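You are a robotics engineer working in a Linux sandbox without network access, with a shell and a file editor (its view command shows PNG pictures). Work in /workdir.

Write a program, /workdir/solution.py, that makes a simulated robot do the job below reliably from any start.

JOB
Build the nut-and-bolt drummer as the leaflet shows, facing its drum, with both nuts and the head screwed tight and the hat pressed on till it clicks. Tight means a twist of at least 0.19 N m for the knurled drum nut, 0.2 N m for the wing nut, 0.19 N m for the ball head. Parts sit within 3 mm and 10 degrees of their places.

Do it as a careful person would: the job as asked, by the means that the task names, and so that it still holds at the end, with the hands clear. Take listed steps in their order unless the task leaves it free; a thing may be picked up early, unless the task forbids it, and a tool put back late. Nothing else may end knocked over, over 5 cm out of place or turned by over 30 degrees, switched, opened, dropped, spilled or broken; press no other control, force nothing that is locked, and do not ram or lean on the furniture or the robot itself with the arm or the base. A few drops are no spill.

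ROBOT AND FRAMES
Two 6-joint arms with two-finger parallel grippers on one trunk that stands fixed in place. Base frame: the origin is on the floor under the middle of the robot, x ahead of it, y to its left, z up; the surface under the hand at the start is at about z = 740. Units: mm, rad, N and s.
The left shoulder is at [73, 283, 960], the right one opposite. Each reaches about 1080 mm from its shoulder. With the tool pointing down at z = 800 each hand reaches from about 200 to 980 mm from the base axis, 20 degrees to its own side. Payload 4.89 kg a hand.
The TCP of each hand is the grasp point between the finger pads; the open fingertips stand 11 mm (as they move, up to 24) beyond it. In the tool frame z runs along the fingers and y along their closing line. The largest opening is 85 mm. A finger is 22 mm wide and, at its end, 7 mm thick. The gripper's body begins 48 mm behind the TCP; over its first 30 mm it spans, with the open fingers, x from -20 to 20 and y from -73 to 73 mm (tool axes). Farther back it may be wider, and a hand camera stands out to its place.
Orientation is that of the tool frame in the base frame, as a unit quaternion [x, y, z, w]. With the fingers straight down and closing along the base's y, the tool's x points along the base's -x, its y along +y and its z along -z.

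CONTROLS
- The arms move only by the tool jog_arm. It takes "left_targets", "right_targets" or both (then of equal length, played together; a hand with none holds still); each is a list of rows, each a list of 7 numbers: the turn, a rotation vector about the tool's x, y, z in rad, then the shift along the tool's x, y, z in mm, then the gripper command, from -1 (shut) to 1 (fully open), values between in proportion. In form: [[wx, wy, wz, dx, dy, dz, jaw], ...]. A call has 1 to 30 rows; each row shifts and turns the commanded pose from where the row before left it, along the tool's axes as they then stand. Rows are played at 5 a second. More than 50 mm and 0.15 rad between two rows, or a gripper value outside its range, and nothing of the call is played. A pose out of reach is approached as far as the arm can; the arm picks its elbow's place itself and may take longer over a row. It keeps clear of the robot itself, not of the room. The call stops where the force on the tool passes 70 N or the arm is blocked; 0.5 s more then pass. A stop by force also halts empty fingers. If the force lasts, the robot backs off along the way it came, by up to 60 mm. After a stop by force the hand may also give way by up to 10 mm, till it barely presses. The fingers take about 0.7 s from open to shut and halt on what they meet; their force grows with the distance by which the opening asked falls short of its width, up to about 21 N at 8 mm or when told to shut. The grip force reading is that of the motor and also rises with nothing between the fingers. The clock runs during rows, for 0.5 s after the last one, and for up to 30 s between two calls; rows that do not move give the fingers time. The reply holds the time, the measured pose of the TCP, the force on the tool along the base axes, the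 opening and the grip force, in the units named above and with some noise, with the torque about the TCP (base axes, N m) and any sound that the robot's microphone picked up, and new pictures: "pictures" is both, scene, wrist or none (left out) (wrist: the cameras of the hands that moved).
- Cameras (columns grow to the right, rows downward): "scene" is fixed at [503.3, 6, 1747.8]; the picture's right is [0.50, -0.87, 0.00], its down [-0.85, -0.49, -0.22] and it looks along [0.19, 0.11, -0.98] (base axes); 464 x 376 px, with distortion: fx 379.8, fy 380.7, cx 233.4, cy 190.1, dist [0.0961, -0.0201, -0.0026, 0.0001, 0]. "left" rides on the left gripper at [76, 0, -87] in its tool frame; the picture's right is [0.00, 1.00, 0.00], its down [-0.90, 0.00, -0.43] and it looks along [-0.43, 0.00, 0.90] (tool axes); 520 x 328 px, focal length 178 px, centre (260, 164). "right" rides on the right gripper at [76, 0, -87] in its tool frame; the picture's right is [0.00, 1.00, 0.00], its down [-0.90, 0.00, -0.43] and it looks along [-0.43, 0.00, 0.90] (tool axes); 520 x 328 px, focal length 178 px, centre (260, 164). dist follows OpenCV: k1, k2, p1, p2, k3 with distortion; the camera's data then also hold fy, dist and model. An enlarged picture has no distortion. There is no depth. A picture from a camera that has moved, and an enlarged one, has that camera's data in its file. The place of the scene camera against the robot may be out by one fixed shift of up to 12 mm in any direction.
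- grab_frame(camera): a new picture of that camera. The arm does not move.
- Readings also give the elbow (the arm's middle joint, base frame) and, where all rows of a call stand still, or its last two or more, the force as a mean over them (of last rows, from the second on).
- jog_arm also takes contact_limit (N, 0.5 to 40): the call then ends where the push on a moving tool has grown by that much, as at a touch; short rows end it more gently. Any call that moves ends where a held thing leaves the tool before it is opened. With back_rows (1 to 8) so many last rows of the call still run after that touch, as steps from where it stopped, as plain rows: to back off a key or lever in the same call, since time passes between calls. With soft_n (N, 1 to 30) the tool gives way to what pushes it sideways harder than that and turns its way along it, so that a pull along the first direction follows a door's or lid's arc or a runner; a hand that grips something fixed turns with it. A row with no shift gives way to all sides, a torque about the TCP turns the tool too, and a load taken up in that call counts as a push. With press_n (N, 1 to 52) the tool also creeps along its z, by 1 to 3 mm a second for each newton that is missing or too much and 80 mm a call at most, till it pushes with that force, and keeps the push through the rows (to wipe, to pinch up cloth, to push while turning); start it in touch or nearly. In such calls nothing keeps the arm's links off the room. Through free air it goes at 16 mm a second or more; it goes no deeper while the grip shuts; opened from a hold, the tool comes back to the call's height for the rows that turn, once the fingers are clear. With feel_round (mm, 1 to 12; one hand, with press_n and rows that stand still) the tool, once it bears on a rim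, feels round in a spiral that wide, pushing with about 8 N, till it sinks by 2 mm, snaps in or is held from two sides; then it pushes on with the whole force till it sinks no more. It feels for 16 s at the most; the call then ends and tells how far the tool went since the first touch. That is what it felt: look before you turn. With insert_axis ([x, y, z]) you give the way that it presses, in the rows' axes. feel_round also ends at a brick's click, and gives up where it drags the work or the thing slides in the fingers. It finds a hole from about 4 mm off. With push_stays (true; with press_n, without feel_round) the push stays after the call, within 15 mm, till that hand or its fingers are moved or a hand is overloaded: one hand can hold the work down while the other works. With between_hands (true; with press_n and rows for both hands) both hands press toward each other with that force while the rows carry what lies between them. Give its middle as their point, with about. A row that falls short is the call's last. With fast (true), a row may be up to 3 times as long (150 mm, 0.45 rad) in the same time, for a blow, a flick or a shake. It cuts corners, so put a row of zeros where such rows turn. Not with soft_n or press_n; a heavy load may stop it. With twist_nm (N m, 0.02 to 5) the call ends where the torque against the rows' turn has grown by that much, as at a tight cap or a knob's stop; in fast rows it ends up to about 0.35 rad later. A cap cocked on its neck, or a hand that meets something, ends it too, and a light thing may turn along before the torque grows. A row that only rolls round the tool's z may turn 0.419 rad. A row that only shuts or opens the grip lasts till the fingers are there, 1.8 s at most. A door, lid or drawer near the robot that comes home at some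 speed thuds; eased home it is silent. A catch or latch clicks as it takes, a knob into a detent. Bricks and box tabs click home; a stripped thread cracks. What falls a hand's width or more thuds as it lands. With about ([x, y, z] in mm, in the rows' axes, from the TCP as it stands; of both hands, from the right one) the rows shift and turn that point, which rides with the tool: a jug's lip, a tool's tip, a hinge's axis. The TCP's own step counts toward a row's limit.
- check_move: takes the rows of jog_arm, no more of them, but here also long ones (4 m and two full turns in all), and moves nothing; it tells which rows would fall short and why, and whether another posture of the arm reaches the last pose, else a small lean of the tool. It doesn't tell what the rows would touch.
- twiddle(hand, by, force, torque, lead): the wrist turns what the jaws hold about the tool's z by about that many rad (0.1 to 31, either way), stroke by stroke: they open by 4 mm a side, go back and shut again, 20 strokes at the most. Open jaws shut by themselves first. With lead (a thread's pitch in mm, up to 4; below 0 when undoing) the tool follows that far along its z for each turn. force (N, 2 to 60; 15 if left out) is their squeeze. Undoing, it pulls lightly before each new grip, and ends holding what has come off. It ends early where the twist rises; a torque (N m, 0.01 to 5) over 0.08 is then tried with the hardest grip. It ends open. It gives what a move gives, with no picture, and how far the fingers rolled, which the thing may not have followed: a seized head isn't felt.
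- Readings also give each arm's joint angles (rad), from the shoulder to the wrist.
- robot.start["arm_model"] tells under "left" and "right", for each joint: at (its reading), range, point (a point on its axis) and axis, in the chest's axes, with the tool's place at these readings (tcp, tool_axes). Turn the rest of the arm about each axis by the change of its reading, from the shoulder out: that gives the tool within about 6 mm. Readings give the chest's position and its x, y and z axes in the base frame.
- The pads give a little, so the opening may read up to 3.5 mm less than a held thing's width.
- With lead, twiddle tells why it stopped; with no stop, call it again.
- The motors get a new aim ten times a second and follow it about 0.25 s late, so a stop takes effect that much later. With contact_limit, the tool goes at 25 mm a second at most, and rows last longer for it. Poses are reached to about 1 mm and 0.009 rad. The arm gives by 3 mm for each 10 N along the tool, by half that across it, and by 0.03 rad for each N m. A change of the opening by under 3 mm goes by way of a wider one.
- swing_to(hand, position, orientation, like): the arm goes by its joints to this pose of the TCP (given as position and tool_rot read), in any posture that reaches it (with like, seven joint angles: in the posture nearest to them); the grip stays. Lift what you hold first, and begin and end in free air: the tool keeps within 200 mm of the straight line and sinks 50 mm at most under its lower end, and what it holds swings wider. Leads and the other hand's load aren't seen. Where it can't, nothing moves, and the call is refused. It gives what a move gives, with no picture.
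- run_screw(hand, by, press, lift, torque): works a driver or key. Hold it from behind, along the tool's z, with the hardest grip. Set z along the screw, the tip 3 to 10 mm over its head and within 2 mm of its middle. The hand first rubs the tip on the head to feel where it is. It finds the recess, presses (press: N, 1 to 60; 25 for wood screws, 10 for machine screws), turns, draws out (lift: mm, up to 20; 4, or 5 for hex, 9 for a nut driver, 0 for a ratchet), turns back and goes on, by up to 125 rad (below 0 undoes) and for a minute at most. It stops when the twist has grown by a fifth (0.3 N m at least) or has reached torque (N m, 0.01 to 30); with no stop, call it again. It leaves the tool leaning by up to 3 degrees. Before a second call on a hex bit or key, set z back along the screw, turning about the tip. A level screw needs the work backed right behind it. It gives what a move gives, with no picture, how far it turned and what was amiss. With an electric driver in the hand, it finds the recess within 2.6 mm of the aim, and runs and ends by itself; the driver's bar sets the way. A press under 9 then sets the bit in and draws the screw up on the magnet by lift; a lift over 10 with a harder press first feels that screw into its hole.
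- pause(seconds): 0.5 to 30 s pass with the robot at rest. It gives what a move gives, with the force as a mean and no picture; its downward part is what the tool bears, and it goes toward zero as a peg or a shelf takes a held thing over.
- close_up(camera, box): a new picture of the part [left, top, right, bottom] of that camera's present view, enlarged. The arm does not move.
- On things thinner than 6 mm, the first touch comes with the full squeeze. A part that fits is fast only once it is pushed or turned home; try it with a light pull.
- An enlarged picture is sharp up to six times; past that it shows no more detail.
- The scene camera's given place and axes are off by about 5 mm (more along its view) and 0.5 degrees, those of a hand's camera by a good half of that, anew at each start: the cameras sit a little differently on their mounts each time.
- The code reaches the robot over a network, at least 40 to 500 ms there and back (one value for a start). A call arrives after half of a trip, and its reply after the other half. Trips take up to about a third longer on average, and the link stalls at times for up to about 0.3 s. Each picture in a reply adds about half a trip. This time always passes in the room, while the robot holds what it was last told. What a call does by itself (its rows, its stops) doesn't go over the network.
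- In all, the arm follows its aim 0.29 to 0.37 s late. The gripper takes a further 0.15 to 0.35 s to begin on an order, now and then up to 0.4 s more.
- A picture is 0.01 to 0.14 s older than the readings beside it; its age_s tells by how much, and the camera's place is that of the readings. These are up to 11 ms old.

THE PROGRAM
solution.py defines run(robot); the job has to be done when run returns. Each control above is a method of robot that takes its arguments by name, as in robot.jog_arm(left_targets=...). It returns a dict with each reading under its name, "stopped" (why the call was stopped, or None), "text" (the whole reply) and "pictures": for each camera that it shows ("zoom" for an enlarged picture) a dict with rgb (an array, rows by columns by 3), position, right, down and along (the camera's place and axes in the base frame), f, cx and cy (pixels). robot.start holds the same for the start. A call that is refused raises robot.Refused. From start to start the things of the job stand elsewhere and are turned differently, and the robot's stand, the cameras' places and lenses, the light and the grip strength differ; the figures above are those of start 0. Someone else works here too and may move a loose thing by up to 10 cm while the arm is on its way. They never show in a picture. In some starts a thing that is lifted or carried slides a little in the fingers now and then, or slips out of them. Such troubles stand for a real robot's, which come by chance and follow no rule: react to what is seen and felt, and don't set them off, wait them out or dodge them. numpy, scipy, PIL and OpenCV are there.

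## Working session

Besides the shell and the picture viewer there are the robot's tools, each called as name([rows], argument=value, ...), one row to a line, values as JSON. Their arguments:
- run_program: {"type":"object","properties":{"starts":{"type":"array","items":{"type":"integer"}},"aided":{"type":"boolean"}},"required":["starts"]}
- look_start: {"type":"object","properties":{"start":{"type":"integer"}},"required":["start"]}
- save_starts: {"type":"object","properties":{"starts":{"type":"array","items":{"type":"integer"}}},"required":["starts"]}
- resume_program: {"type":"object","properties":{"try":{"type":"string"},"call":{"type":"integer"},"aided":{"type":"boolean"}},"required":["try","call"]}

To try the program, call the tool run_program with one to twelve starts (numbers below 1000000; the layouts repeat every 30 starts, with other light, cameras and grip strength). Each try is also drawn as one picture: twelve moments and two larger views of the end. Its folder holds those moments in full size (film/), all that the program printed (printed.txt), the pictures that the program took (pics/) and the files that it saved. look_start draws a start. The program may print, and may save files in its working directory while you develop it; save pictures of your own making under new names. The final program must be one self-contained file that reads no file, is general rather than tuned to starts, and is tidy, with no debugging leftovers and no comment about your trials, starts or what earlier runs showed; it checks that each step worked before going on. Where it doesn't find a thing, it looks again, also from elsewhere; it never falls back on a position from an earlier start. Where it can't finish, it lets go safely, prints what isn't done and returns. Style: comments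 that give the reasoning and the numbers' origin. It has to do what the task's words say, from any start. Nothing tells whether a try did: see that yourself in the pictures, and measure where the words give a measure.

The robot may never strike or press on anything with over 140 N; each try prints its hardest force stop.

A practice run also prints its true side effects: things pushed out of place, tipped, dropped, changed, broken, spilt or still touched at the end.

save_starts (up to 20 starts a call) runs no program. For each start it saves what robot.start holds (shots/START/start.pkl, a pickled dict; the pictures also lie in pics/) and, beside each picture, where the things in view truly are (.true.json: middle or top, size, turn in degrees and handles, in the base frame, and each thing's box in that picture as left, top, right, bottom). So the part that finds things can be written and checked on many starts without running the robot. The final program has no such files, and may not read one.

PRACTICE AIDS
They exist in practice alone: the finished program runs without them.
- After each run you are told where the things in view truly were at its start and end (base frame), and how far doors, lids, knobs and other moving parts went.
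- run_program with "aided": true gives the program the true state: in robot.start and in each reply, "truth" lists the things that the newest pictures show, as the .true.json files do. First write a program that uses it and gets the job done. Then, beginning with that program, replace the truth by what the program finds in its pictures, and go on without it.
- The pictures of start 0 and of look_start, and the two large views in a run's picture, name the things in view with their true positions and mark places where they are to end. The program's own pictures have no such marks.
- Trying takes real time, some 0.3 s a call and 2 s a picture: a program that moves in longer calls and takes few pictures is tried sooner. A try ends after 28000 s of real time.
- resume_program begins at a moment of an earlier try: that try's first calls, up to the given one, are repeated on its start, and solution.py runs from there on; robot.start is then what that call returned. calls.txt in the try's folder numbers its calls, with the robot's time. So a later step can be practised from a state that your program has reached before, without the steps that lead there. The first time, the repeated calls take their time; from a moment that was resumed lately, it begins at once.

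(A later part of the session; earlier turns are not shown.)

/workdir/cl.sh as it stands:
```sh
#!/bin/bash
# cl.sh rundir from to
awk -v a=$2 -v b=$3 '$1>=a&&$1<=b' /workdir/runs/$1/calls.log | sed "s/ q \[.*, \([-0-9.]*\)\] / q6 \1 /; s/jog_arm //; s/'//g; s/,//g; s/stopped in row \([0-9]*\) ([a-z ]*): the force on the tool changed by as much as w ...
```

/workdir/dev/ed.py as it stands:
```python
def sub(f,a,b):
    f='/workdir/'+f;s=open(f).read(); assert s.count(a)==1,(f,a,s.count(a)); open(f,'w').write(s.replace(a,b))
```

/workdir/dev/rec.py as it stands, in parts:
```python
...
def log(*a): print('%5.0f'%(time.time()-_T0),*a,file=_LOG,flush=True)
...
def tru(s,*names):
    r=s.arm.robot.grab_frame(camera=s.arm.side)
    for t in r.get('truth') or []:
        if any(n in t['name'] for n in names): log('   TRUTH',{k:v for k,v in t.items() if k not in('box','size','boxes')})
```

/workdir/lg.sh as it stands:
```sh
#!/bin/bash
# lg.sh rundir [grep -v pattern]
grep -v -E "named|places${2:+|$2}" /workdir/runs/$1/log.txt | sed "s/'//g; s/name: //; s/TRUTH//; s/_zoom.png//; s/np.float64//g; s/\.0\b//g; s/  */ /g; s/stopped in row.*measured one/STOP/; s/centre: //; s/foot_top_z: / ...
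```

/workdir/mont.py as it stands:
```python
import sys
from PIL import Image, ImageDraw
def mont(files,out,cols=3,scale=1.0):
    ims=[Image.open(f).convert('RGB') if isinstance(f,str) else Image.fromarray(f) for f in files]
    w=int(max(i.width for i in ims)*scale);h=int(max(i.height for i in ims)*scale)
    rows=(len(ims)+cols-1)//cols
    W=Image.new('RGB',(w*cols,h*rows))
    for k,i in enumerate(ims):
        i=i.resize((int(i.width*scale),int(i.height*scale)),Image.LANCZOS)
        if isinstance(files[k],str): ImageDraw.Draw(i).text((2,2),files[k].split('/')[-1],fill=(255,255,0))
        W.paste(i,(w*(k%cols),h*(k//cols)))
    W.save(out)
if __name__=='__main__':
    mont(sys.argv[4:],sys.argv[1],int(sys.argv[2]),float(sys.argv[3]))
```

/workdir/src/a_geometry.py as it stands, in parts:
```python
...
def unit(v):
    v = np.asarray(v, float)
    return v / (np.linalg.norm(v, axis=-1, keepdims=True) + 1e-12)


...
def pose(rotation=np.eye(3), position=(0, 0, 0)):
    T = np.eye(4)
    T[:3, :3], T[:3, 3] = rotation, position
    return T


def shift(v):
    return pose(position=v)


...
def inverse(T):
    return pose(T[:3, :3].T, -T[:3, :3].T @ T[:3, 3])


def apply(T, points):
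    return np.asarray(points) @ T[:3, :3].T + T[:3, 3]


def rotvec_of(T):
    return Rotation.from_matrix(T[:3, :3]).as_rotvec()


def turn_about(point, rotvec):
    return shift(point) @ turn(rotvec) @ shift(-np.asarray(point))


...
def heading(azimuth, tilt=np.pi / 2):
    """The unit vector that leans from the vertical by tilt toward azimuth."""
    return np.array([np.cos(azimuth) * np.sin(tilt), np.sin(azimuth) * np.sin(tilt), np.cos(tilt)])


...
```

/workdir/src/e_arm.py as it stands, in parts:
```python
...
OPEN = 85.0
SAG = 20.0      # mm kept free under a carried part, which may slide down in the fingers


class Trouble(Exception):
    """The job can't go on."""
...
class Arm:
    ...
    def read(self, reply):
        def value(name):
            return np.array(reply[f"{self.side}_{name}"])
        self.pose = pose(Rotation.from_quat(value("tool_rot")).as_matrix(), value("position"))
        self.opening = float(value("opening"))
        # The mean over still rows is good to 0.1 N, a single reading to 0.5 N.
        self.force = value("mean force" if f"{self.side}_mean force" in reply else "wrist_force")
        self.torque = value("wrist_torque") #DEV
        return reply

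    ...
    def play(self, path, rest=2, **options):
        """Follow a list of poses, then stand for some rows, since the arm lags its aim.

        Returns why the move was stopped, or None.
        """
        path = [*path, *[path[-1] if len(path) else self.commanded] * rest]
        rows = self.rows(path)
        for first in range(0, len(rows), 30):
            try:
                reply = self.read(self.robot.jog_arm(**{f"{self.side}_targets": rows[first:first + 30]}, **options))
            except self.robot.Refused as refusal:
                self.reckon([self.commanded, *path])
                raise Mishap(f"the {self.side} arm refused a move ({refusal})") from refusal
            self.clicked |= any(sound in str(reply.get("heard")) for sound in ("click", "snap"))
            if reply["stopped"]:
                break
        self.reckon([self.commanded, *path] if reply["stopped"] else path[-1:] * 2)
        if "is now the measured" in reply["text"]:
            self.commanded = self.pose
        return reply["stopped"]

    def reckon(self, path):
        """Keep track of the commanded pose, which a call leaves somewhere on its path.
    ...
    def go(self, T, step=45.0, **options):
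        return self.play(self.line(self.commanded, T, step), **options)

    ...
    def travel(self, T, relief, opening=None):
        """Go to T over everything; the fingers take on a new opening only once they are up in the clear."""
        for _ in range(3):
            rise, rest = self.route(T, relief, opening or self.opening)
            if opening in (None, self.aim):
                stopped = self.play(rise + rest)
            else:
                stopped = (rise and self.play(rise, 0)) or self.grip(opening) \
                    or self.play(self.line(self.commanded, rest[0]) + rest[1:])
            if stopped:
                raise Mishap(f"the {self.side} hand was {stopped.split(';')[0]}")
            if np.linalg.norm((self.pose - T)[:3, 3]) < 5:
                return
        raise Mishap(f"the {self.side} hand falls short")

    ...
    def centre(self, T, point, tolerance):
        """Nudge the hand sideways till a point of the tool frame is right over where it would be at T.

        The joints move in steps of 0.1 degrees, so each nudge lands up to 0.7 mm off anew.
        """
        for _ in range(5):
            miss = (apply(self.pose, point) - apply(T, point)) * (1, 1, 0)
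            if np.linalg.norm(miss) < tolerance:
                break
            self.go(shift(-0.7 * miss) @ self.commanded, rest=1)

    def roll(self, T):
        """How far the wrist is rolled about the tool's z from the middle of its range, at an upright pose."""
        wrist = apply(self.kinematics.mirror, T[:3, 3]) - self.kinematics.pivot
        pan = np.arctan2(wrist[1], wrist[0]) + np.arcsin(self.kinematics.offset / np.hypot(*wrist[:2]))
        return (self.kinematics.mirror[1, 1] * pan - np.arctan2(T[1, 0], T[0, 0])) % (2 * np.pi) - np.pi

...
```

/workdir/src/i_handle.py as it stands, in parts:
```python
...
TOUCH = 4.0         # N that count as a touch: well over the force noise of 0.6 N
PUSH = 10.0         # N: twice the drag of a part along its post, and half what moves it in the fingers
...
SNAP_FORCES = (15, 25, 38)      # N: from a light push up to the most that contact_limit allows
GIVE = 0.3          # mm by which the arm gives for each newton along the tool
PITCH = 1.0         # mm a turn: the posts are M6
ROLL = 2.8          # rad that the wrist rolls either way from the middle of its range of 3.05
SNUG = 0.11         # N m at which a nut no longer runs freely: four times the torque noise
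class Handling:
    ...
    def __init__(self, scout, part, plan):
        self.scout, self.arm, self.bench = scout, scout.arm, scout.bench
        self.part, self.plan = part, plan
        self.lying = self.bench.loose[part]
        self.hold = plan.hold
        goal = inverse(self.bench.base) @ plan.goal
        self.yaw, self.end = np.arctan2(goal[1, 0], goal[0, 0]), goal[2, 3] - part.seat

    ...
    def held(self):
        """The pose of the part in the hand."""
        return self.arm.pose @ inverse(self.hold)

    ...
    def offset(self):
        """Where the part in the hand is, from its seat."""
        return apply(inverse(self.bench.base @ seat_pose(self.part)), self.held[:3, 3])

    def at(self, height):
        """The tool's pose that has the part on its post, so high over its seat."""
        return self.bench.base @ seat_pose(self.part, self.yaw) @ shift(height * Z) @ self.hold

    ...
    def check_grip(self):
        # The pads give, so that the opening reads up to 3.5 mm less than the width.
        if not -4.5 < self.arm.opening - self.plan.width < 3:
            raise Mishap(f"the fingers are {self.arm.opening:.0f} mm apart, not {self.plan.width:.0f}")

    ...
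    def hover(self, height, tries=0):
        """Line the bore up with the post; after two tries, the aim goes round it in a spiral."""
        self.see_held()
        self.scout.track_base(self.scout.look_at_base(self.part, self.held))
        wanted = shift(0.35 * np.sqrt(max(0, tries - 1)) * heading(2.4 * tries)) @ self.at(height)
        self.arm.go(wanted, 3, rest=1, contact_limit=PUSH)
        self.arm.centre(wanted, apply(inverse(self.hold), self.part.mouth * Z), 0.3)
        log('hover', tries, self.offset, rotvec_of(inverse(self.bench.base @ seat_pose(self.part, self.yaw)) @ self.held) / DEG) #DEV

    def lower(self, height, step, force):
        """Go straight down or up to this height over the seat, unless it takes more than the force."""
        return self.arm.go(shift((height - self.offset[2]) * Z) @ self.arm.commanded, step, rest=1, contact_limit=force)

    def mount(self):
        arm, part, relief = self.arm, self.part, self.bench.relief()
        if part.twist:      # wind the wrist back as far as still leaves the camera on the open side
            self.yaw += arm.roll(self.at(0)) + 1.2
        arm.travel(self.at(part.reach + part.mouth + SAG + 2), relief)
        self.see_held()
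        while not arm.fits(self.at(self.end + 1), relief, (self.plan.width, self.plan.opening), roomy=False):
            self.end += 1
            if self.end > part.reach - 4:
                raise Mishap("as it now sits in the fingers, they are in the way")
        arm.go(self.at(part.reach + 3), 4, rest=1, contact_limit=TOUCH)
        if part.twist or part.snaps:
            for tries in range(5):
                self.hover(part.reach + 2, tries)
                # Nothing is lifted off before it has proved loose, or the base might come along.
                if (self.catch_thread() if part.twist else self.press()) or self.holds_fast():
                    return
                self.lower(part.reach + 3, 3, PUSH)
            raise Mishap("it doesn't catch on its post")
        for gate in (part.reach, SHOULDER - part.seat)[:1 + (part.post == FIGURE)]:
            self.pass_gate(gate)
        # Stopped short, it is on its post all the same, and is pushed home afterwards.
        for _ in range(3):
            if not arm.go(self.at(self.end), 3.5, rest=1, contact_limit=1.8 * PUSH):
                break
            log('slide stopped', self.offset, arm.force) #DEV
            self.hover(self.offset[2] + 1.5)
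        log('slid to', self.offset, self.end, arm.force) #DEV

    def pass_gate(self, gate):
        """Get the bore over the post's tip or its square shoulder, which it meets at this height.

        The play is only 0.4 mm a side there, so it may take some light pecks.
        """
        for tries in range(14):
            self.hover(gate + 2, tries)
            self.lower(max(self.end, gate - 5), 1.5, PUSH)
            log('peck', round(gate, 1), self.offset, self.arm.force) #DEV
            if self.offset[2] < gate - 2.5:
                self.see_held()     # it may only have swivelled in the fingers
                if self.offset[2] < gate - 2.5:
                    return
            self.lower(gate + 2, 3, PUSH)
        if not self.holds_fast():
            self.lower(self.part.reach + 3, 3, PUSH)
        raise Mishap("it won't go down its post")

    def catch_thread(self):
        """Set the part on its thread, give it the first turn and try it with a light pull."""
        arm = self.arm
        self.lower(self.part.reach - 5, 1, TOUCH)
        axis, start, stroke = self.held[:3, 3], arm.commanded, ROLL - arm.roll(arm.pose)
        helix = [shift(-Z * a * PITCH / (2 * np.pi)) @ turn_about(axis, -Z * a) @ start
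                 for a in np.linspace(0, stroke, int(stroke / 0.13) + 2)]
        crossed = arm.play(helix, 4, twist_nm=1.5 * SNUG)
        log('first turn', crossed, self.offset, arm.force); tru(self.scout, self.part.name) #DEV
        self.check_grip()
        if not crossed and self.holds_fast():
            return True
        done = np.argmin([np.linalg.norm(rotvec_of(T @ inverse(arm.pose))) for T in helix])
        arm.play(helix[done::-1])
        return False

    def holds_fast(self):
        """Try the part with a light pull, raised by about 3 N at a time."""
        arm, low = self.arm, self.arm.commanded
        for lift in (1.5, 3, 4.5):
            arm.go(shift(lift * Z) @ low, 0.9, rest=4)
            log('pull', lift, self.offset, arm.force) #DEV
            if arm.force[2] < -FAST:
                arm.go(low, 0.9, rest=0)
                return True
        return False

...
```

```bash
cd /workdir && grep -l soft_n runs/*/calls.log; grep -l press_n runs/*/calls.log; python - <<'E'
import glob,re
for r in sorted(glob.glob('/workdir/runs/0[12]*_*')):
    if r.split('/')[-1]<'017': continue
    try: L=open(r+'/log.txt').read().split('\n')
    except: continue
    out=[];w=None
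    for l in L:
        t=l.split()
        if len(t)>4 and t[1]=='plan': w=t[2][0]+t[4][:4]
        if 'first turn' in l:
            v=[float(x) for x in re.findall(r'-?\d+\.\d*',l[l.index('['):])]
            out.append('%s(z%.1f f%.0f,%+.0f)'%(w,v[2],(v[3]**2+v[4]**2)**.5,v[5]))
    if out: print(r.split('/')[-1],*out)
E
```

```text
runs/014_start1/calls.log
runs/014_start10/calls.log
runs/024_start1/calls.log
017_start0 r24.4(z5.7 f3,-2)
017_start11 l24.4(z5.4 f2,-6) l13.0(z5.9 f1,+0) r26.9(z3.3 f3,+0)
017_start17 l24.4(z4.4 f3,-2) l13.0(z5.9 f2,-2) r26.9(z3.0 f0,-3)
017_start2 l24.4(z4.3 f5,-1) l32.5(z5.6 f2,-3) l26.9(z4.8 f0,-0) l26.9(z2.5 f1,-4)
017_start6 l24.4(z4.1 f3,-2) l24.4(z4.0 f4,-2) l13.0(z5.3 f3,-1) l26.9(z3.0 f3,-1)
017_start9 r24.4(z4.3 f3,-4) r13.0(z5.4 f1,+0) l26.9(z2.6 f2,-4)
020_start12 r24.4(z4.3 f3,-1)
020_start14 r24.4(z4.8 f2,-3)
020_start19 l24.4(z4.2 f1,-3)
020_start3 r24.4(z4.8 f1,-0) r24.4(z4.8 f1,-4) r24.4(z4.7 f4,+1) r24.4(z4.2 f1,-4) r24.4(z4.2 f3,-0)
020_start4 l24.4(z5.0 f6,-0)
020_start8 l24.4(z3.9 f1,-4)
025_start12 r24.4(z4.2 f3,-2) r13.0(z5.2 f5,-1) l26.9(z2.9 f3,-1)
025_start14 l24.4(z4.4 f0,-3) l32.5(z5.3 f3,-1) l26.9(z3.6 f1,-3)
025_start19 l24.4(z3.8 f5,+1) l13.0(z4.2 f3,+0) l26.9(z2.7 f4,-0)
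025_start3 l24.4(z4.2 f3,-2) r13.0(z4.9 f1,-0) r26.9(z3.3 f3,-4)
025_start4 l24.4(z5.5 f3,-1) r13.0(z4.6 f4,-1) l26.9(z3.5 f1,-3)
025_start8 r24.4(z4.1 f1,-3) l13.0(z5.0 f2,-3) l26.9(z2.6 f0,-3)
027_start30 l24.4(z5.0 f5,+1) r13.0(z4.8 f0,-3)
027_start31 r24.4(z4.4 f4,-2) l13.0(z5.9 f0,+0) l26.9(z4.0 f0,-3)
027_start35 r24.4(z4.8 f4,-2) r13.0(z4.4 f4,-1) l26.9(z3.1 f0,-3)
027_start37 l24.4(z4.3 f3,-3) l32.5(z6.5 f4,+3) l32.5(z6.8 f5,+0) l32.5(z6.6 f4,+2) l32.5(z7.0 f4,-0) l32.5(z7.7 f3,+0) l26.9(z3.0 f5,+3)
027_start40 l24.4(z3.7 f5,+1) l13.0(z4.4 f3,-1) l26.9(z7.3 f0,-1) l26.9(z2.4 f2,-4)
027_start41 l24.4(z3.9 f2,-3) l13.0(z5.5 f0,-3) l26.9(z7.2 f0,-0) l26.9(z7.8 f0,-1) l26.9(z8.4 f0,-1) l26.9(z8.3 f0,+0) l26.9(z3.5 f1,-0)
```

```bash
cd /workdir && W=150 ./lg.sh 027_start41 | awk '/SAVED 10/,/SAVED 11/' | grep -v -E "pull|stroke" | head -32; W=150 ./lg.sh 027_start40 | awk '/SAVED 10/,/SAVED 11/' | grep -v -E "pull|stroke" | head -14; grep -h soft_n runs/014_start1/calls.log | cut -c1-400 | head -3
```

```text
 2443 SAVED 10 855
 2473 inspect ball head 0.54 [893.18 98.96 752.46] [-0.14 -0.08 0.32] 82
 2479 plan left 7.41 26.9 36.9 final False lean 7 20 tip [ 6.5 0. 14.55] goal [ 667.46 -122.3 759.04]
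 2490 last look 923 0.66 [-0.13 0.13 -0.02]
 2510 held 929 [ 0.67 0.64 0.61 0.58 0.04 0.01 -0.01] tool shift [-0.37 0.04 0.07] turn [-0. 0.48 -0.04]
 2518 set down [-0.94 0.36 0.14] [-0.5 -0.5 0.7]
 2552 inspect ball head 0.62 [651.14 -98.23 762.93] [-7.3 11.39 -1.86] 130
 2556 plan left 8.22 26.986583381994507 36.98658338199451 final False lean 45 31 tip [ 4.98 -2.66 13.65] goal [673.15 167.3 757.4 ]
 2566 last look 944 0.72 [ 0.11 0.26 -0.16]
 2585 held 949 [0.55 0.53 0.5 0.47 0.47 0.47 0.47] tool shift [-0.02 0.46 0.15] turn [ 0.01 -0.4 -0.75]
 2592 set down [-0.22 0.23 1.39] [ 0. -0.1 -0.3]
 2623 inspect ball head 0.65 [644.12 169.02 762.48] [-15.08 -1.23 -3.53] 130
 2626 plan right 7.25 27.094893512341514 37.094893512341514 final False lean 60 53 tip [ 4.88 1.43 11.84] goal [ 656.98 -114.43 752.83]
 2643 last look 966 0.54 [0.35 0.33 0.15]
 2669 held 971 [0.26 0.66 0.63 0.6 0.1 0.03 0. ] tool shift [ 1.13 -0.38 0.32] turn [-0.05 -1.07 1.22]
 2677 set down [ 0.47 0.96 -0.5 ] [-0.2 -0.3 -0.3]
 2704 inspect ball head 0.6 [ 656.68 -113.51 766.34] [-3.06 -4.47 -0.94] 0
 2705 plan left 1.34 26.9 36.9 final True lean 0 0 tip [0. 0. 5.55] goal [701.53 84.54 848.4 ]
 2711 last look 986 0.72 [-0.19 0.11 -0.17]
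 2727 held 991 [0.65 0.62 0.59 0.56 0.29 0.03 0.02] tool shift [-0.66 0.18 -0.14] turn [ 0.11 0.16 -0.01]
 2732 held 993 [0.6 0.58 0.55 0.52 0.13 0.08 0.01] tool shift [0.38 0.34 0.11] turn [ 0.08 0.27 -0.02]
 2735 base 994 0 0.43 [0.33 0.23] [0.13]
 2740 hover 0 [ 0.21 0.09 10.65] [-0.01 -0.02 -0.06]
 2767 first turn None [-0.05 1.26 7.15] [ 0.12 -0.2 -0.45]
 2813 held 1012 [0.46 0.43 0.4 0.37 0.35 0.1 0.01] tool shift [-0. -0.03 -0.14] turn [ 0.11 0.15 -0.01]
 2816 base 1013 0 0.48 [0.37 0.07] [0.12]
 2823 hover 1 [ 0.28 -0.07 9.19] [-0.09 -0.15 0.08]
 2844 first turn None [1.38 0.36 7.79] [-0.08 -0.2 -0.78]
 2884 held 1032 [0.41 0.42 0.39 0.36 0.11 0.03 0.03] tool shift [-0.09 -0.6 -0.17] turn [ 0.06 -0.31 0.02]
 2887 base 1033 0 0.47 [0.08 0.11] [0.04]
 2898 hover 2 [1.14 0.28 9.26] [-0.03 -0.24 0.13]
 2917 first turn None [ 0.32 -0.02 8.36] [-0.16 0.05 -0.86]
 2520 SAVED 10 888
 2876 inspect ball head 0.35 [910.22 54.82 766.19] [-0.16 0.01 -0.2 ] 1
 2878 plan left 4.45 26.9 36.9 final False lean 15 14 tip [2.33 0. 5.86] goal [710.59 219.31 750.5 ]
 2887 last look 1116 0.51 [-0.03 0.14 0.1 ]
 2904 held 1121 [0.69 0.66 0.63 0.27 0.08 0. 0.03] tool shift [ 0.11 -0.18 -0.11] turn [-0.11 0.96 0.35]
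 2910 set down [-0. -0.4 -0.09] [0.4 0.2 0.1]
 2931 inspect ball head 0.56 [710.7 218.73 766.27] [ 0.22 -0.04 0.11] 0
 2932 plan left 1.34 26.9 36.9 final True lean 0 0 tip [0. 0. 5.55] goal [747.81 133.19 849.23]
 2937 last look 1137 0.63 [-0.13 0.12 -0.03]
 2953 held 1142 [0.55 0.52 0.49 0.46 0.12 0.02 0.02] tool shift [-0.25 -0.16 -0.06] turn [ 0.13 0.75 -0.01]
 2957 held 1144 [0.56 0.53 0.5 0.46 0.14 0.05 0.06] tool shift [ 0.1 -0.02 0.05] turn [ 0.14 0.29 -0.03]
 2959 base 1145 0 0.51 [0.25 0.11] [-0.2]
 2970 hover 0 [ 0.32 0.08 11.27] [-0.17 -0.03 -0.02]
 2995 first turn None [-1.13 0.69 7.27] [-0.08 -0.13 -0.59]
```

```bash
cd /workdir && n=$(grep -n "0.165" runs/027_start41/calls.log | awk -F'[: ]' '$2>855{print $2}' | head -1); W=150 ./cl.sh 027_start41 $((n-5)) $((n+2)) | cut -c1-150; for m in $(grep "0.165" runs/027_start41/calls.log | awk '$1>855 && $1!=p+1{print $1}{p=$1}' | tail -4); do echo; W=150 ./cl.sh 027_start41 $((m-2)) $((m)); done; grep -B1 -A1 -h -E "soft_n|press_n" runs/014_start1/calls.log | cut -c1-330 | head -5
```

```text
935 t 1525.6 l 2 {cl: 10.0} p [701.4 83.2 887.9] o 26.4 41.1 F [-0.8 0.8 -0.3] M [0.03 -0.01 0.0] q6 1.206 
936 t 1526.9 l 2  p [701.9 83.8 888.6] o 26.4 40.8 F [0.2 0.0 -2.5] M [-0.03 0.01 0.04] q6 1.204 
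937 t 1528.6 l 9 {cl: 4.0} p [702.4 84.5 885.8] o 26.4 41.7 F [-0.1 -0.6 0.1] M [-0.01 0.0 -0.01] q6 1.203 TOUCH5
938 t 1535.5 l 30 {twist_nm: 0.165} p [703.4 85.2 885.4] o 26.4 41.6 F [-0.1 -0.2 -1.0] M [-0.01 0.02 0.02] q6 -2.541 
939 t 1537.6 l 6 {twist_nm: 0.165} p [703.5 85.1 885.1] o 26.4 41.0 F [-0.2 -0.5 -1.5] M [-0.03 0.0 0.0] q6 -2.798 

956 t 1566.8 l 2  p [701.9 83.8 887.0] o 26.4 40.3 F [0.1 -0.1 -1.5] M [0.02 0.0 -0.01] q6 1.211 
957 t 1568.7 l 8 {cl: 4.0} p [702.0 83.7 886.0] o 26.4 40.0 F [-0.7 -0.2 0.5] M [0.02 0.02 0.03] q6 1.211 TOUCH6
958 t 1575.6 l 30 {twist_nm: 0.165} p [703.0 84.9 885.6] o 26.4 40.6 F [-0.4 0.5 -0.8] M [0.01 0.03 -0.01] q6 -2.545 

978 t 1609.4 l 2  p [701.7 83.3 886.9] o 26.4 40.8 F [0.4 0.5 -1.8] M [0.03 -0.02 -0.03] q6 1.211 
979 t 1611.3 l 8 {cl: 4.0} p [701.5 83.5 885.5] o 26.4 40.3 F [-0.2 -0.2 0.5] M [0.0 0.03 0.01] q6 1.211 TOUCH6
980 t 1618.2 l 30 {twist_nm: 0.165} p [702.7 84.6 886.9] o 26.4 40.4 F [-0.8 -0.3 -1.0] M [0.0 -0.04 -0.01] q6 -2.552 

997 t 1648.2 l 2  p [702.5 84.9 887.4] o 26.4 40.5 F [0.3 0.6 -0.4] M [0.03 -0.01 0.03] q6 1.21 
998 t 1650.0 l 8 {cl: 4.0} p [702.4 85.2 885.9] o 26.4 40.8 F [0.2 -0.4 0.1] M [-0.01 0.02 -0.02] q6 1.21 TOUCH5
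999 t 1656.9 l 30 {twist_nm: 0.165} p [702.5 87.0 886.1] o 26.4 40.2 F [-0.1 0.0 0.4] M [-0.02 0.02 0.04] q6 -2.546 

1019 t 1690.9 l 2  p [701.5 84.4 887.6] o 26.4 40.3 F [0.0 0.6 -1.1] M [0.0 -0.02 0.01] q6 1.21 
1020 t 1693.4 l 8 {cl: 4.0} p [701.5 84.0 882.1] o 26.4 40.4 F [-0.5 -0.1 0.7] M [0.01 0.02 0.03] q6 1.21 TOUCH8
1021 t 1700.3 l 30 {twist_nm: 0.165} p [702.1 85.2 881.3] o 26.4 40.2 F [-0.3 0.4 -3.1] M [-0.21 -0.19 0.02] q6 -2.552 
788 t 1252.7 jog_arm l 3 {'contact_limit': 6.0} p [647.8, 135.4, 905.6] o 18.6 28.2 F [0.5, 0.1, -0.6] M [-0.01, 0.04, 0.02] q [0.246, 0.475, 0.0, 1.606, 2.094, 1.576, 0.243] 
789 t 1254.8 jog_arm l 6 {'press_n': 10} p [647.5, 135.6, 902.4] o 18.6 28.0 F [-0.9, 0.2, 7.5] M [0.01, 0.01, 0.01] q [0.246, 0.478, 0.0, 1.611, 2.103, 1.578, 0.243] heard: snap
791 t 1257.2 jog_arm l 6 {'press_n': 20} p [648.2, 135.3, 900.7] o 18.6 27.5 F [-4.2, 1.3, 18.9] M [0.0, 0.13, -0.04] q [0.246, 0.482, 0.0, 1.613, 2.108, 1.576, 0.243] 
793 t 1259.7 jog_arm l 6 {'press_n': 30} p [648.4, 135.3, 900.6] o 18.6 28.1 F [-5.8, 2.1, 28.0] M [0.03, 0.18, -0.05] q [0.246, 0.482, 0.0, 1.613, 2.11, 1.576, 0.241] 
795 t 1262.1 jog_arm l 6 {'press_n': 40} p [648.6, 135.2, 900.5] o 18.6 28.1 F [-7.6, 4.1, 37.8] M [0.07, 0.29, -0.01] q [0.246, 0.483, 0.0, 1.611, 2.11, 1.576, 0.241] 
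```

```bash
cd /workdir && W=120 ./lg.sh 027_start37 | awk '/SAVED 9/,/SAVED 10/' | grep -v -E "held" | cut -c1-100 | head -70; grep -l feel_round runs/*/calls.log
```

```text
 2605 SAVED 9 868
 2616 inspect arm piece 0.47 [579.97 254.34 756.67] [0.32 0.54 0.57] 25
 2617 plan left 1.69 21.4 31.4 final True lean 16 29 tip [-1.3 -0.75 8.2 ] goal [563.83 133.25 836.9
 2624 last look 935 0.48 [-0.24 -0.12 0.25]
 2657 base 944 0 0.48 [0.01 0.06] [-0.23]
 2667 hover 0 [ 0.18 1.11 22.32] [-0.05 -0.26 -0.01]
 2671 peck 20 [-0.06 0.52 14.42] [-0.6 -0.7 0.1]
 2678 base 955 0 0.47 [-0.29 0.19] [-0.05]
 2699 hover 0 [ 0.12 -0.45 12.61] [ 0.21 0.04 -0.05]
 2705 peck 10.4 [-0.28 -0.21 11.55] [-0.7 -2.7 1.1]
 2714 base 966 0 0.43 [0.75 1.24] [0.35]
 2719 hover 1 [-0.19 0.14 13.18] [-0.25 -0.24 0.37]
 2725 peck 10.4 [ 0.04 0.31 11.92] [-1. 0.5 0. ]
 2733 base 972 0 0.39 [0.5 0.61] [0.35]
 2757 hover 2 [ 0.65 -0.03 12.23] [ 0.15 -0.35 0.12]
 2764 peck 10.4 [ 0.4 0.12 11.7 ] [ 0.4 -1.4 0. ]
 2772 base 983 0 0.42 [0.44 0.03] [0.35]
 2794 hover 3 [-0.26 0.37 12.22] [ 0.03 -0.67 -0.04]
 2800 peck 10.4 [-0.24 0.61 11.26] [-0.6 -1. 0.9]
 2809 base 994 0 0.44 [-0.03 1.13] [-0.16]
 2832 hover 4 [-0.54 -0.61 13.3 ] [ 0.12 0.37 -0.28]
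 2838 peck 10.4 [-0.2 -0.14 11.88] [ 2.7 -3.3 -1.1]
 2846 base 1006 0 0.36 [0.58 0.98] [0.52]
 2866 hover 5 [ 0.57 0.25 12.28] [ 0.05 -0.11 0.07]
 2871 peck 10.4 [ 0.5 0.41 11.69] [-0.9 -2.7 0.9]
 2879 base 1017 0 0.38 [0.42 0.93] [0.47]
 2886 hover 6 [-0.85 -0.17 13.12] [ 0.17 -0.24 0. ]
 2892 peck 10.4 [-1.45 0.83 11.96] [ 2.8 -2.2 -0.6]
 2901 base 1024 0 0.23 [1.19 1.14] [0.8]
 2901 base 1024 4 0.33 [3.92 1.54] [3.59]
 2923 hover 7 [ 1.35 0.21 12.73] [-0.24 0.2 0.06]
 2928 peck 10.4 [ 1.61 0.3 11.71] [1.4 1.3 1.6]
 2936 base 1035 0 0.32 [-0.01 0.51] [-0.]
 2957 hover 8 [-1.22 0.9 13.21] [-0.31 -0.06 0.11]
 2962 peck 10.4 [-0.98 1.73 12.01] [-0.5 -0.2 0. ]
 2971 base 1046 0 0.23 [0.64 1.35] [0.42]
 2971 base 1046 4 0.39 [0.82 2.51] [0.59]
 2988 hover 9 [-0.41 -0.76 13.19] [ 0.39 -0.29 -0.47]
 2995 peck 10.4 [-0.39 0.31 11.54] [ 0.4 0.2 -0.5]
 3003 base 1055 0 0.35 [0.98 1.55] [0.77]
 3026 hover 10 [ 0.9 0.9 12.22] [ 0.1 -0.14 0.04]
 3035 peck 10.4 [ 0.91 1.01 11.85] [-0.8 -2.7 1.1]
 3043 base 1066 0 0.33 [0.16 1.15] [0.2]
 3066 hover 11 [-1.83 0.04 12.25] [ 0.15 0.27 -0.17]
 3072 peck 10.4 [-1.71 0.94 11.78] [3.5 0.9 0.3]
 3081 base 1078 0 0.22 [0.8 0.61] [0.72]
 3082 base 1078 4 0.18 [ 4.41 -6.58] [4.17]
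 3082 base 1078 10 0.26 [ 15.63 -28.4 ] [7.64]
 3104 hover 12 [ 0.32 -0.88 12.92] [-0.03 0.54 -5.88]
 3111 peck 10.4 [-0.18 -0.49 11.38] [-0.1 1.8 0.6]
 3119 base 1088 0 0.28 [-0.41 1.93] [-0.23]
 3132 hover 13 [-0.19 1.15 12.08] [-0.15 0.19 0.07]
 3136 peck 10.4 [0.6 0.74 6.77] [ 3.6 -0.9 2. ]
 3143 slid to [0.11 0.6 1.98] 0 [ 4. -4.4 5.1]
 3160 base 1104 0 0.17 [-0.08 0.38] [0.17]
 3160 base 1104 4 0.35 [-5.24 3.3 ] [-4.01]
 3161 on post 1103 0.43 [-0.46 -0.3 -0.1 ] [-4.53 2.31 4.73]
 3162 SAVED 10 1050
```

```bash
cd /workdir && W=140 ./lg.sh 027_start37 | awk '/SAVED 9/,/SAVED 10/' | grep -E "held" | head -8; python - <<'E'
import glob,re
for r in sorted(glob.glob('/workdir/runs/0[12]*_*')):
    if r.split('/')[-1]<'017': continue
    try: L=open(r+'/log.txt').read()
    except: continue
    S=L.split('SAVED ')[1:]
    if len(S)>8: print(r.split('/')[-1],[s.count('peck') for s in S[:10]],[ (re.findall(r'plan (\w)\w+ .* lean (\S+) (\S+)',s) or [0])[-1] for s in (S[7],S[9] if len(S)>9 else '')], re.findall(r'on post.*\] (\[.*\])',S[9])[-1:] if len(S)>9 else '')
E
ls runs/027_start37/fits | awk -F. '$1>935 && $1<970' | tr '\n' ' '
```

```text
 2650 held 941 [0.42 0.44 0.42 0.38 0.3 0.21 0.09] tool shift [ 1.76 -0.33 -1.08] turn [-0.34 0.23 0.03]
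 2655 held 943 [0.5 0.46 0.43 0.4 0.15 0.15 0.06] tool shift [ 0.11 -0.15 -0.5 ] turn [-0.07 0.74 -0.23]
 2672 held 953 [0.48 0.45 0.42 0.41 0.33 0.08 0.06] tool shift [ 0.14 0.2 -0.53] turn [ 0.02 -0.39 0.4 ]
 2675 held 954 [0.48 0.45 0.42 0.32 0.1 0.05 0.03] tool shift [ 0.16 0.06 -0.26] turn [ 0.09 0.19 -0.21]
 2711 held 965 [0.47 0.46 0.42 0.32 0.17 0.14 0.07] tool shift [ 0.11 0. -0.89] turn [-0.21 0.74 0.48]
 2729 held 971 [0.49 0.45 0.43 0.27 0.19 0.11 0.04] tool shift [ 0.3 0.06 -0.64] turn [-0.23 1.28 -0.08]
 2769 held 982 [0.46 0.43 0.41 0.37 0.15 0.12 0.08] tool shift [ 0.41 -0.09 -0.72] turn [-0.29 1.07 -0.09]
 2805 held 993 [0.46 0.44 0.41 0.32 0.08 0.08 0.03] tool shift [ 0.03 0.16 -0.73] turn [-0.11 0.48 0.39]
017_start11 [1, 1, 0, 1, 1, 0, 2, 2, 2, 2] [('l', '19.0', '29.0'), ('l', '22.0', '0.0')] ['[-3.91  3.4   2.88]']
017_start17 [1, 1, 0, 1, 1, 0, 2, 2, 6, 2] [('l', '16.0', '14.0'), ('l', '15.0', '14.0')] ['[-0.13  1.91 -3.17]']
017_start2 [1, 2, 0, 1, 1, 0, 2, 2, 2, 2] [('l', '20.0', '15.0'), ('l', '24.0', '0.0')] ['[-3.57  3.14  0.22]']
017_start6 [1, 1, 0, 1, 1, 0, 2, 3, 3, 3] [('l', '3.0', '15.0'), ('l', '16.0', '15.0')] ['[-3.74  3.81  1.  ]']
017_start9 [1, 1, 0, 1, 1, 0, 2, 2, 2, 2] [('r', '17.0', '14.0'), ('l', '6.0', '14.0')] ['[-3.99  3.85  1.25]']
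025_start12 [1, 1, 0, 1, 1, 0, 2, 2, 2, 2] [('r', '2.0', '29.0'), ('r', '11.0', '14.0')] ['[-2.19  1.95  0.27]']
025_start14 [1, 1, 0, 1, 1, 0, 2, 2, 2, 2] [('l', '3.0', '14.0'), ('l', '22.0', '0.0')] ['[-4.22  4.18  1.53]']
025_start19 [1, 1, 0, 1, 1, 0, 2, 2, 10, 2] [('l', '15.0', '29.0'), ('l', '24.0', '0.0')] ['[-4.25  3.55  0.74]']
025_start3 [1, 1, 0, 1, 1, 0, 2, 2, 2, 2] [('r', '17.0', '14.0'), ('r', '29.0', '15.0')] ['[-4.5   1.49  2.2 ]']
025_start4 [1, 1, 0, 1, 1, 0, 2, 2, 2, 3] [('l', '17.0', '14.0'), ('l', '24.0', '0.0')] ['[-4.01  1.79  2.09]']
025_start8 [1, 1, 0, 1, 1, 0, 2, 2, 2, 3] [('l', '20.0', '29.0'), ('l', '22.0', '0.0')] ['[-2.41  1.83  0.81]']
027_start31 [1, 1, 0, 1, 1, 0, 2, 2, 2, 2] [('l', '2.0', '29.0'), ('l', '22.0', '0.0')] ['[-3.84  2.62  0.33]']
027_start35 [1, 1, 0, 1, 2, 0, 2, 2, 2, 5] [('l', '17.0', '14.0'), ('l', '7.0', '0.0')] ['[-3.98  4.57  1.5 ]']
027_start37 [1, 1, 0, 1, 1, 0, 2, 2, 2, 15] [('l', '13.0', '29.0'), ('l', '16.0', '29.0')] ['[-4.53  2.31  4.73]']
027_start40 [1, 1, 0, 1, 1, 0, 2, 3, 2, 2] [('l', '3.0', '14.0'), ('l', '13.0', '14.0')] ['[-4.69  4.38  2.02]']
027_start41 [1, 1, 0, 1, 1, 0, 2, 6, 2, 2] [('l', '19.0', '30.0'), ('l', '22.0', '0.0')] ['[-1.17  5.13  0.37]']
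941.jpg 943.jpg 953.jpg 954.jpg 965.jpg 
```

```bash
cd /workdir && P=runs/027_start37/fits; python mont.py /tmp/m.png 2 0.6 $P/954.jpg $P/1034.jpg;  W=140 ./lg.sh 027_start37 | awk '/SAVED 9/,/SAVED 10/' | grep -E "held" | tail -11 | sed 's/\[.*\] tool//'
```

```text
 2805 held 993  shift [ 0.03 0.16 -0.73] turn [-0.11 0.48 0.39]
 2843 held 1005  shift [ 0.22 -0.05 -0.32] turn [-0.03 0.61 -0.34]
 2876 held 1016  shift [-0.31 0. -0.22] turn [0.12 0.02 0.05]
 2897 held 1023  shift [ 0.23 0.09 -0.3 ] turn [-0.04 0.98 -0.14]
 2933 held 1034  shift [-0.02 0.03 -0.37] turn [-0.03 0.04 -0.08]
 2967 held 1045  shift [ 0.35 -0.42 0.16] turn [ 0.04 0.2 -0.22]
 3000 held 1054  shift [ 0.22 0.12 -0.31] turn [0.01 0.07 0.18]
 3040 held 1065  shift [-0.37 -0.11 -0.13] turn [ 0.1 0.38 -0.04]
 3078 held 1077  shift [-0.05 0.23 -0.18] turn [0.08 0.21 0.27]
 3116 held 1087  shift [ 0.47 -0.17 0.34] turn [ 0.12 -0.83 -0.7 ]
 3138 held 1097  shift [ 0.02 -0.16 0.16] turn [ 0.21 -0.1 0.03]
```

View /tmp/m.png

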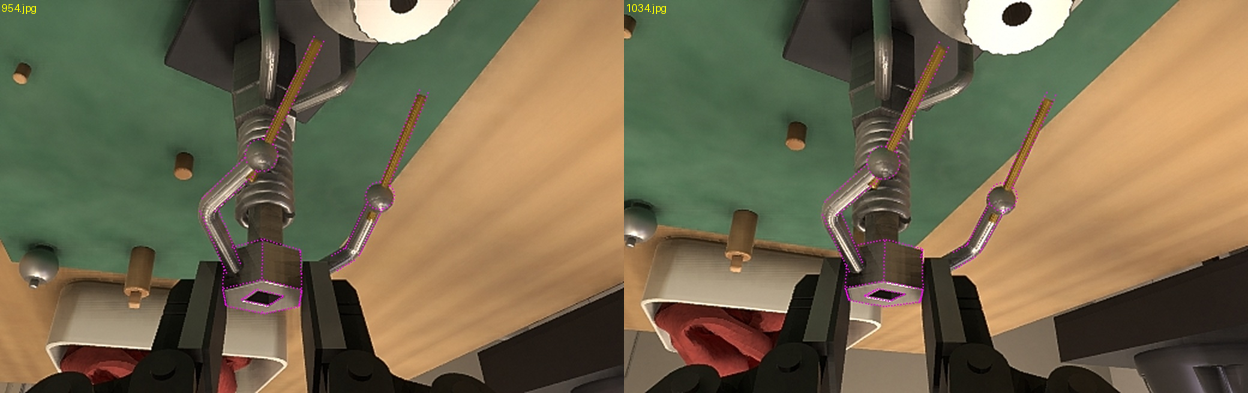

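```bash
cd /workdir && W=150 ./cl.sh 027_start37 900 950 | sed 's/ o [0-9. ]*F/ F/; s/ M \[.*\] q6 [-0-9.]*//; s/ t [0-9.]* l//' | paste - - | cut -c1-170
```

```text
900 2  p [565.5 124.2 877.8] F [0.7 -3.5 0.9] 	901 2  p [565.5 124.3 877.6] F [0.3 -5.2 0.7] 
902 2  p [565.5 124.4 877.5] F [0.0 -5.3 0.4] 	903 2  p [565.4 124.5 877.3] F [1.0 -5.2 0.7] 
904 2  p [565.0 124.9 877.3] F [2.1 -6.3 2.0] 	905 6 {cl: 10.0} p [565.4 125.1 876.2] F [-0.7 -2.7 1.1] TOUCH5
906 2 {cl: 10.0} p [565.6 125.7 876.5] F [0.2 -4.1 -1.4] 	910 2 {cl: 10.0} p [566.1 126.5 877.4] F [-0.7 -3.9 -1.8] 
911 7 {cl: 10.0} p [566.1 126.1 876.1] F [-1.0 0.5 0.0] TOUCH7	912 2 {cl: 10.0} p [566.1 126.1 876.1] F [0.5 -0.7 0.1] 
916 2 {cl: 10.0} p [565.9 125.8 876.0] F [-0.5 -1.0 -0.2] 	917 2  p [566.0 125.8 876.0] F [-0.7 0.2 0.1] 
918 2  p [565.8 125.9 876.1] F [0.8 -4.0 -0.5] 	919 2  p [565.7 125.9 876.2] F [3.4 -1.4 -1.3] 
920 2  p [565.7 126.1 876.3] F [1.4 -3.7 -0.2] 	921 2  p [565.8 126.3 876.4] F [0.0 -5.2 -1.4] 
922 6 {cl: 10.0} p [566.0 126.3 875.8] F [0.4 -1.4 0.0] TOUCH6	923 2 {cl: 10.0} p [565.9 126.3 876.8] F [0.4 -0.4 0.6] 
927 2 {cl: 10.0} p [566.2 126.1 876.7] F [-0.9 -2.6 0.1] 	928 2  p [566.0 126.1 876.7] F [-0.2 -2.2 0.4] 
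929 2  p [566.1 126.6 876.6] F [-2.2 -7.4 1.2] 	930 2  p [566.1 126.7 876.3] F [-2.0 -7.5 1.4] 
931 2  p [566.6 127.3 876.3] F [-2.3 -7.0 0.1] 	932 2  p [566.5 127.3 876.3] F [-1.6 -6.3 -0.8] 
933 6 {cl: 10.0} p [566.7 127.1 875.3] F [-0.6 -1.0 0.9] TOUCH6	934 2 {cl: 10.0} p [567.7 127.0 876.1] F [-1.3 -1.7 -0.1] 
938 2 {cl: 10.0} p [566.1 127.1 876.3] F [0.7 -2.7 -0.8] 	939 2  p [566.0 127.3 876.4] F [1.1 -3.3 -1.0] 
940 2  p [565.1 127.9 877.0] F [2.5 -4.8 -0.8] 	941 2  p [565.8 128.4 877.0] F [1.6 -4.7 -2.3] 
942 2  p [565.3 128.6 877.0] F [2.3 -4.9 0.5] 	943 2  p [565.4 128.6 876.8] F [3.5 -1.7 0.8] 
944 7 {cl: 10.0} p [565.8 128.2 875.4] F [2.7 -3.3 -1.1] TOUCH6	945 2 {cl: 10.0} p [565.9 128.4 875.4] F [2.9 -1.3 -1.2] 
949 2 {cl: 10.0} p [566.2 128.5 875.5] F [1.3 0.0 0.8] 	950 2  p [566.3 128.6 875.4] F [-1.4 -1.8 -0.8] 
```

```bash
cd /workdir && cp -r src bak/src027 && cat dev/ed.py && python - <<'E'
import sys; sys.path.insert(0,'dev')
from ed import sub
sub('src/e_arm.py','''SAG = 20.0      # mm kept free under a carried part, which may slide down in the fingers
''','''SAG = 20.0      # mm kept free under a carried part, which may slide down in the fingers
GIVE = 0.3      # mm by which the arm gives for each newton along the tool
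BRUSH = 2.0     # N sideways that show a contact: four times the noise of a reading
''')
sub('src/i_handle.py','''GIVE = 0.3          # mm by which the arm gives for each newton along the tool
''','')
sub('src/e_arm.py','''        self.torque = value("wrist_torque") #DEV
''','''        self.torque = value("wrist_torque")
''')
sub('src/e_arm.py','''        self.reckon([self.commanded, *path] if reply["stopped"] else path[-1:] * 2)
        if "is now''','''        path = [self.commanded, *path] if reply["stopped"] else path[-1:] * 2
        if "press_n" in options:    # the aim has crept along the tool, to as far past the hand as the arm gives
            crept = apply(inverse(path[-1]), self.pose[:3, 3] - GIVE * self.force)[2]
            path = [T @ shift(crept * Z) for T in path]
        self.reckon(path)
        if "is now''')
sub('src/e_arm.py','''        The joints move in steps of 0.1 degrees, so each nudge lands up to 0.7 mm off anew.
        """
        for _ in range(5):
            miss = (apply(self.pose, point) - apply(T, point)) * (1, 1, 0)
            if np.linalg.norm(miss) < tolerance:
                break
            self.go(shift(-0.7 * miss) @ self.commanded, rest=1)
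''','''        The joints move in steps of 0.1 degrees, so each nudge lands up to 0.7 mm off anew.
        Returns the direction in which something in the way pushes the hand, or None.
        """
        for left in range(5, -1, -1):
            if np.hypot(*self.force[:2]) > BRUSH:
                return unit(self.force * (1, 1, 0))
            miss = (apply(self.pose, point) - apply(T, point)) * (1, 1, 0)
            if np.linalg.norm(miss) < tolerance or not left:
                return None
            self.go(shift(-0.7 * miss.clip(-2, 2)) @ self.commanded, rest=1)
''')
sub('src/i_handle.py','''        self.hold = plan.hold
        goal =''','''        self.hold = plan.hold
        self.felt = np.zeros(3)     # what touch has added to the camera's aim
        goal =''')
sub('src/i_handle.py','''        wanted = shift(0.35 * np.sqrt(max(0, tries - 1)) * heading(2.4 * tries)) @ self.at(height)
        self.arm.go(wanted, 3, rest=1, contact_limit=PUSH)
        self.arm.centre(wanted, apply(inverse(self.hold), self.part.mouth * Z), 0.3)
''','''        for _ in range(3):
            wanted = shift(self.felt + 0.35 * np.sqrt(max(0, tries - 1)) * heading(2.4 * tries)) @ self.at(height)
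            self.arm.go(wanted, 3, rest=1, contact_limit=PUSH)
            away = self.arm.centre(wanted, apply(inverse(self.hold), self.part.mouth * Z), 0.3)
            if away is None:
                break
            self.felt += away       # the post is against the bore's wall, so about 1 mm off its middle
            log('felt', self.felt, self.arm.force) #DEV
''')
sub('src/i_handle.py','''        for tries in range(14):
            self.hover(gate + 2, tries)
''','''        clear = gate + 2
        for tries in range(14):
            self.hover(clear, tries)
''')
sub('src/i_handle.py','''            self.lower(gate + 2, 3, PUSH)
''','''            clear = np.clip(self.offset[2], gate, gate + 2) + 2
            self.lower(clear, 3, PUSH)
''')
sub('src/i_handle.py','''            for tries in range(5):
''','''            for tries in range(8):
''')
sub('src/i_handle.py','''        axis, start, stroke = self.held[:3, 3], arm.commanded, ROLL - arm.roll(arm.pose)
        helix = [shift(-Z * a * PITCH / (2 * np.pi)) @ turn_about(axis, -Z * a) @ start
                 for a in np.linspace(0, stroke, int(stroke / 0.13) + 2)]
        crossed = arm.play(helix, 4, twist_nm=1.5 * SNUG)
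        log('first turn', crossed, self.offset, arm.force); tru(self.scout, self.part.name) #DEV
        self.check_grip()
        if not crossed and self.holds_fast():
            return True
        done = np.argmin([np.linalg.norm(rotvec_of(T @ inverse(arm.pose))) for T in helix])
        arm.play(helix[done::-1])
        return False
''','''        log('touch', self.offset, arm.force) #DEV
        start = arm.roll(arm.pose)
        crossed = self.wind(ROLL - start, twist_nm=1.5 * SNUG, press_n=TOUCH)
        log('first turn', crossed, self.offset, arm.force); tru(self.scout, self.part.name) #DEV
        self.check_grip()
        if not crossed and self.holds_fast():
            return True
        self.wind(start - arm.roll(arm.pose))
        return False

    def wind(self, by, **options):
        """Turn the part about its own axis, clockwise as seen from above."""
        start = self.arm.commanded
        axis = (start @ inverse(self.hold))[:3, 3]
        return self.arm.play([turn_about(axis, -Z * a) @ start for a in np.linspace(0, by, int(abs(by) / 0.145) + 2)[1:]],
                             1, **options)
''')
sub('src/i_handle.py','''        arm, low = self.arm, self.arm.commanded
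''','''        arm = self.arm
        low = shift(GIVE * max(0, arm.force[2]) * Z) @ arm.commanded    # where it neither pushes nor pulls
''')
E
grep -n "PITCH" src/*.py
```

```text
def sub(f,a,b):
    f='/workdir/'+f;s=open(f).read(); assert s.count(a)==1,(f,a,s.count(a)); open(f,'w').write(s.replace(a,b))
src/i_handle.py:11:PITCH = 1.0         # mm a turn: the posts are M6
src/j_build.py:161:            near = height * 2 * np.pi / PITCH < ROLL - start + 6    # this stroke ends within a turn of the seat
src/j_build.py:172:            height, yaw = height - turned * PITCH / (2 * np.pi), yaw - turned
```

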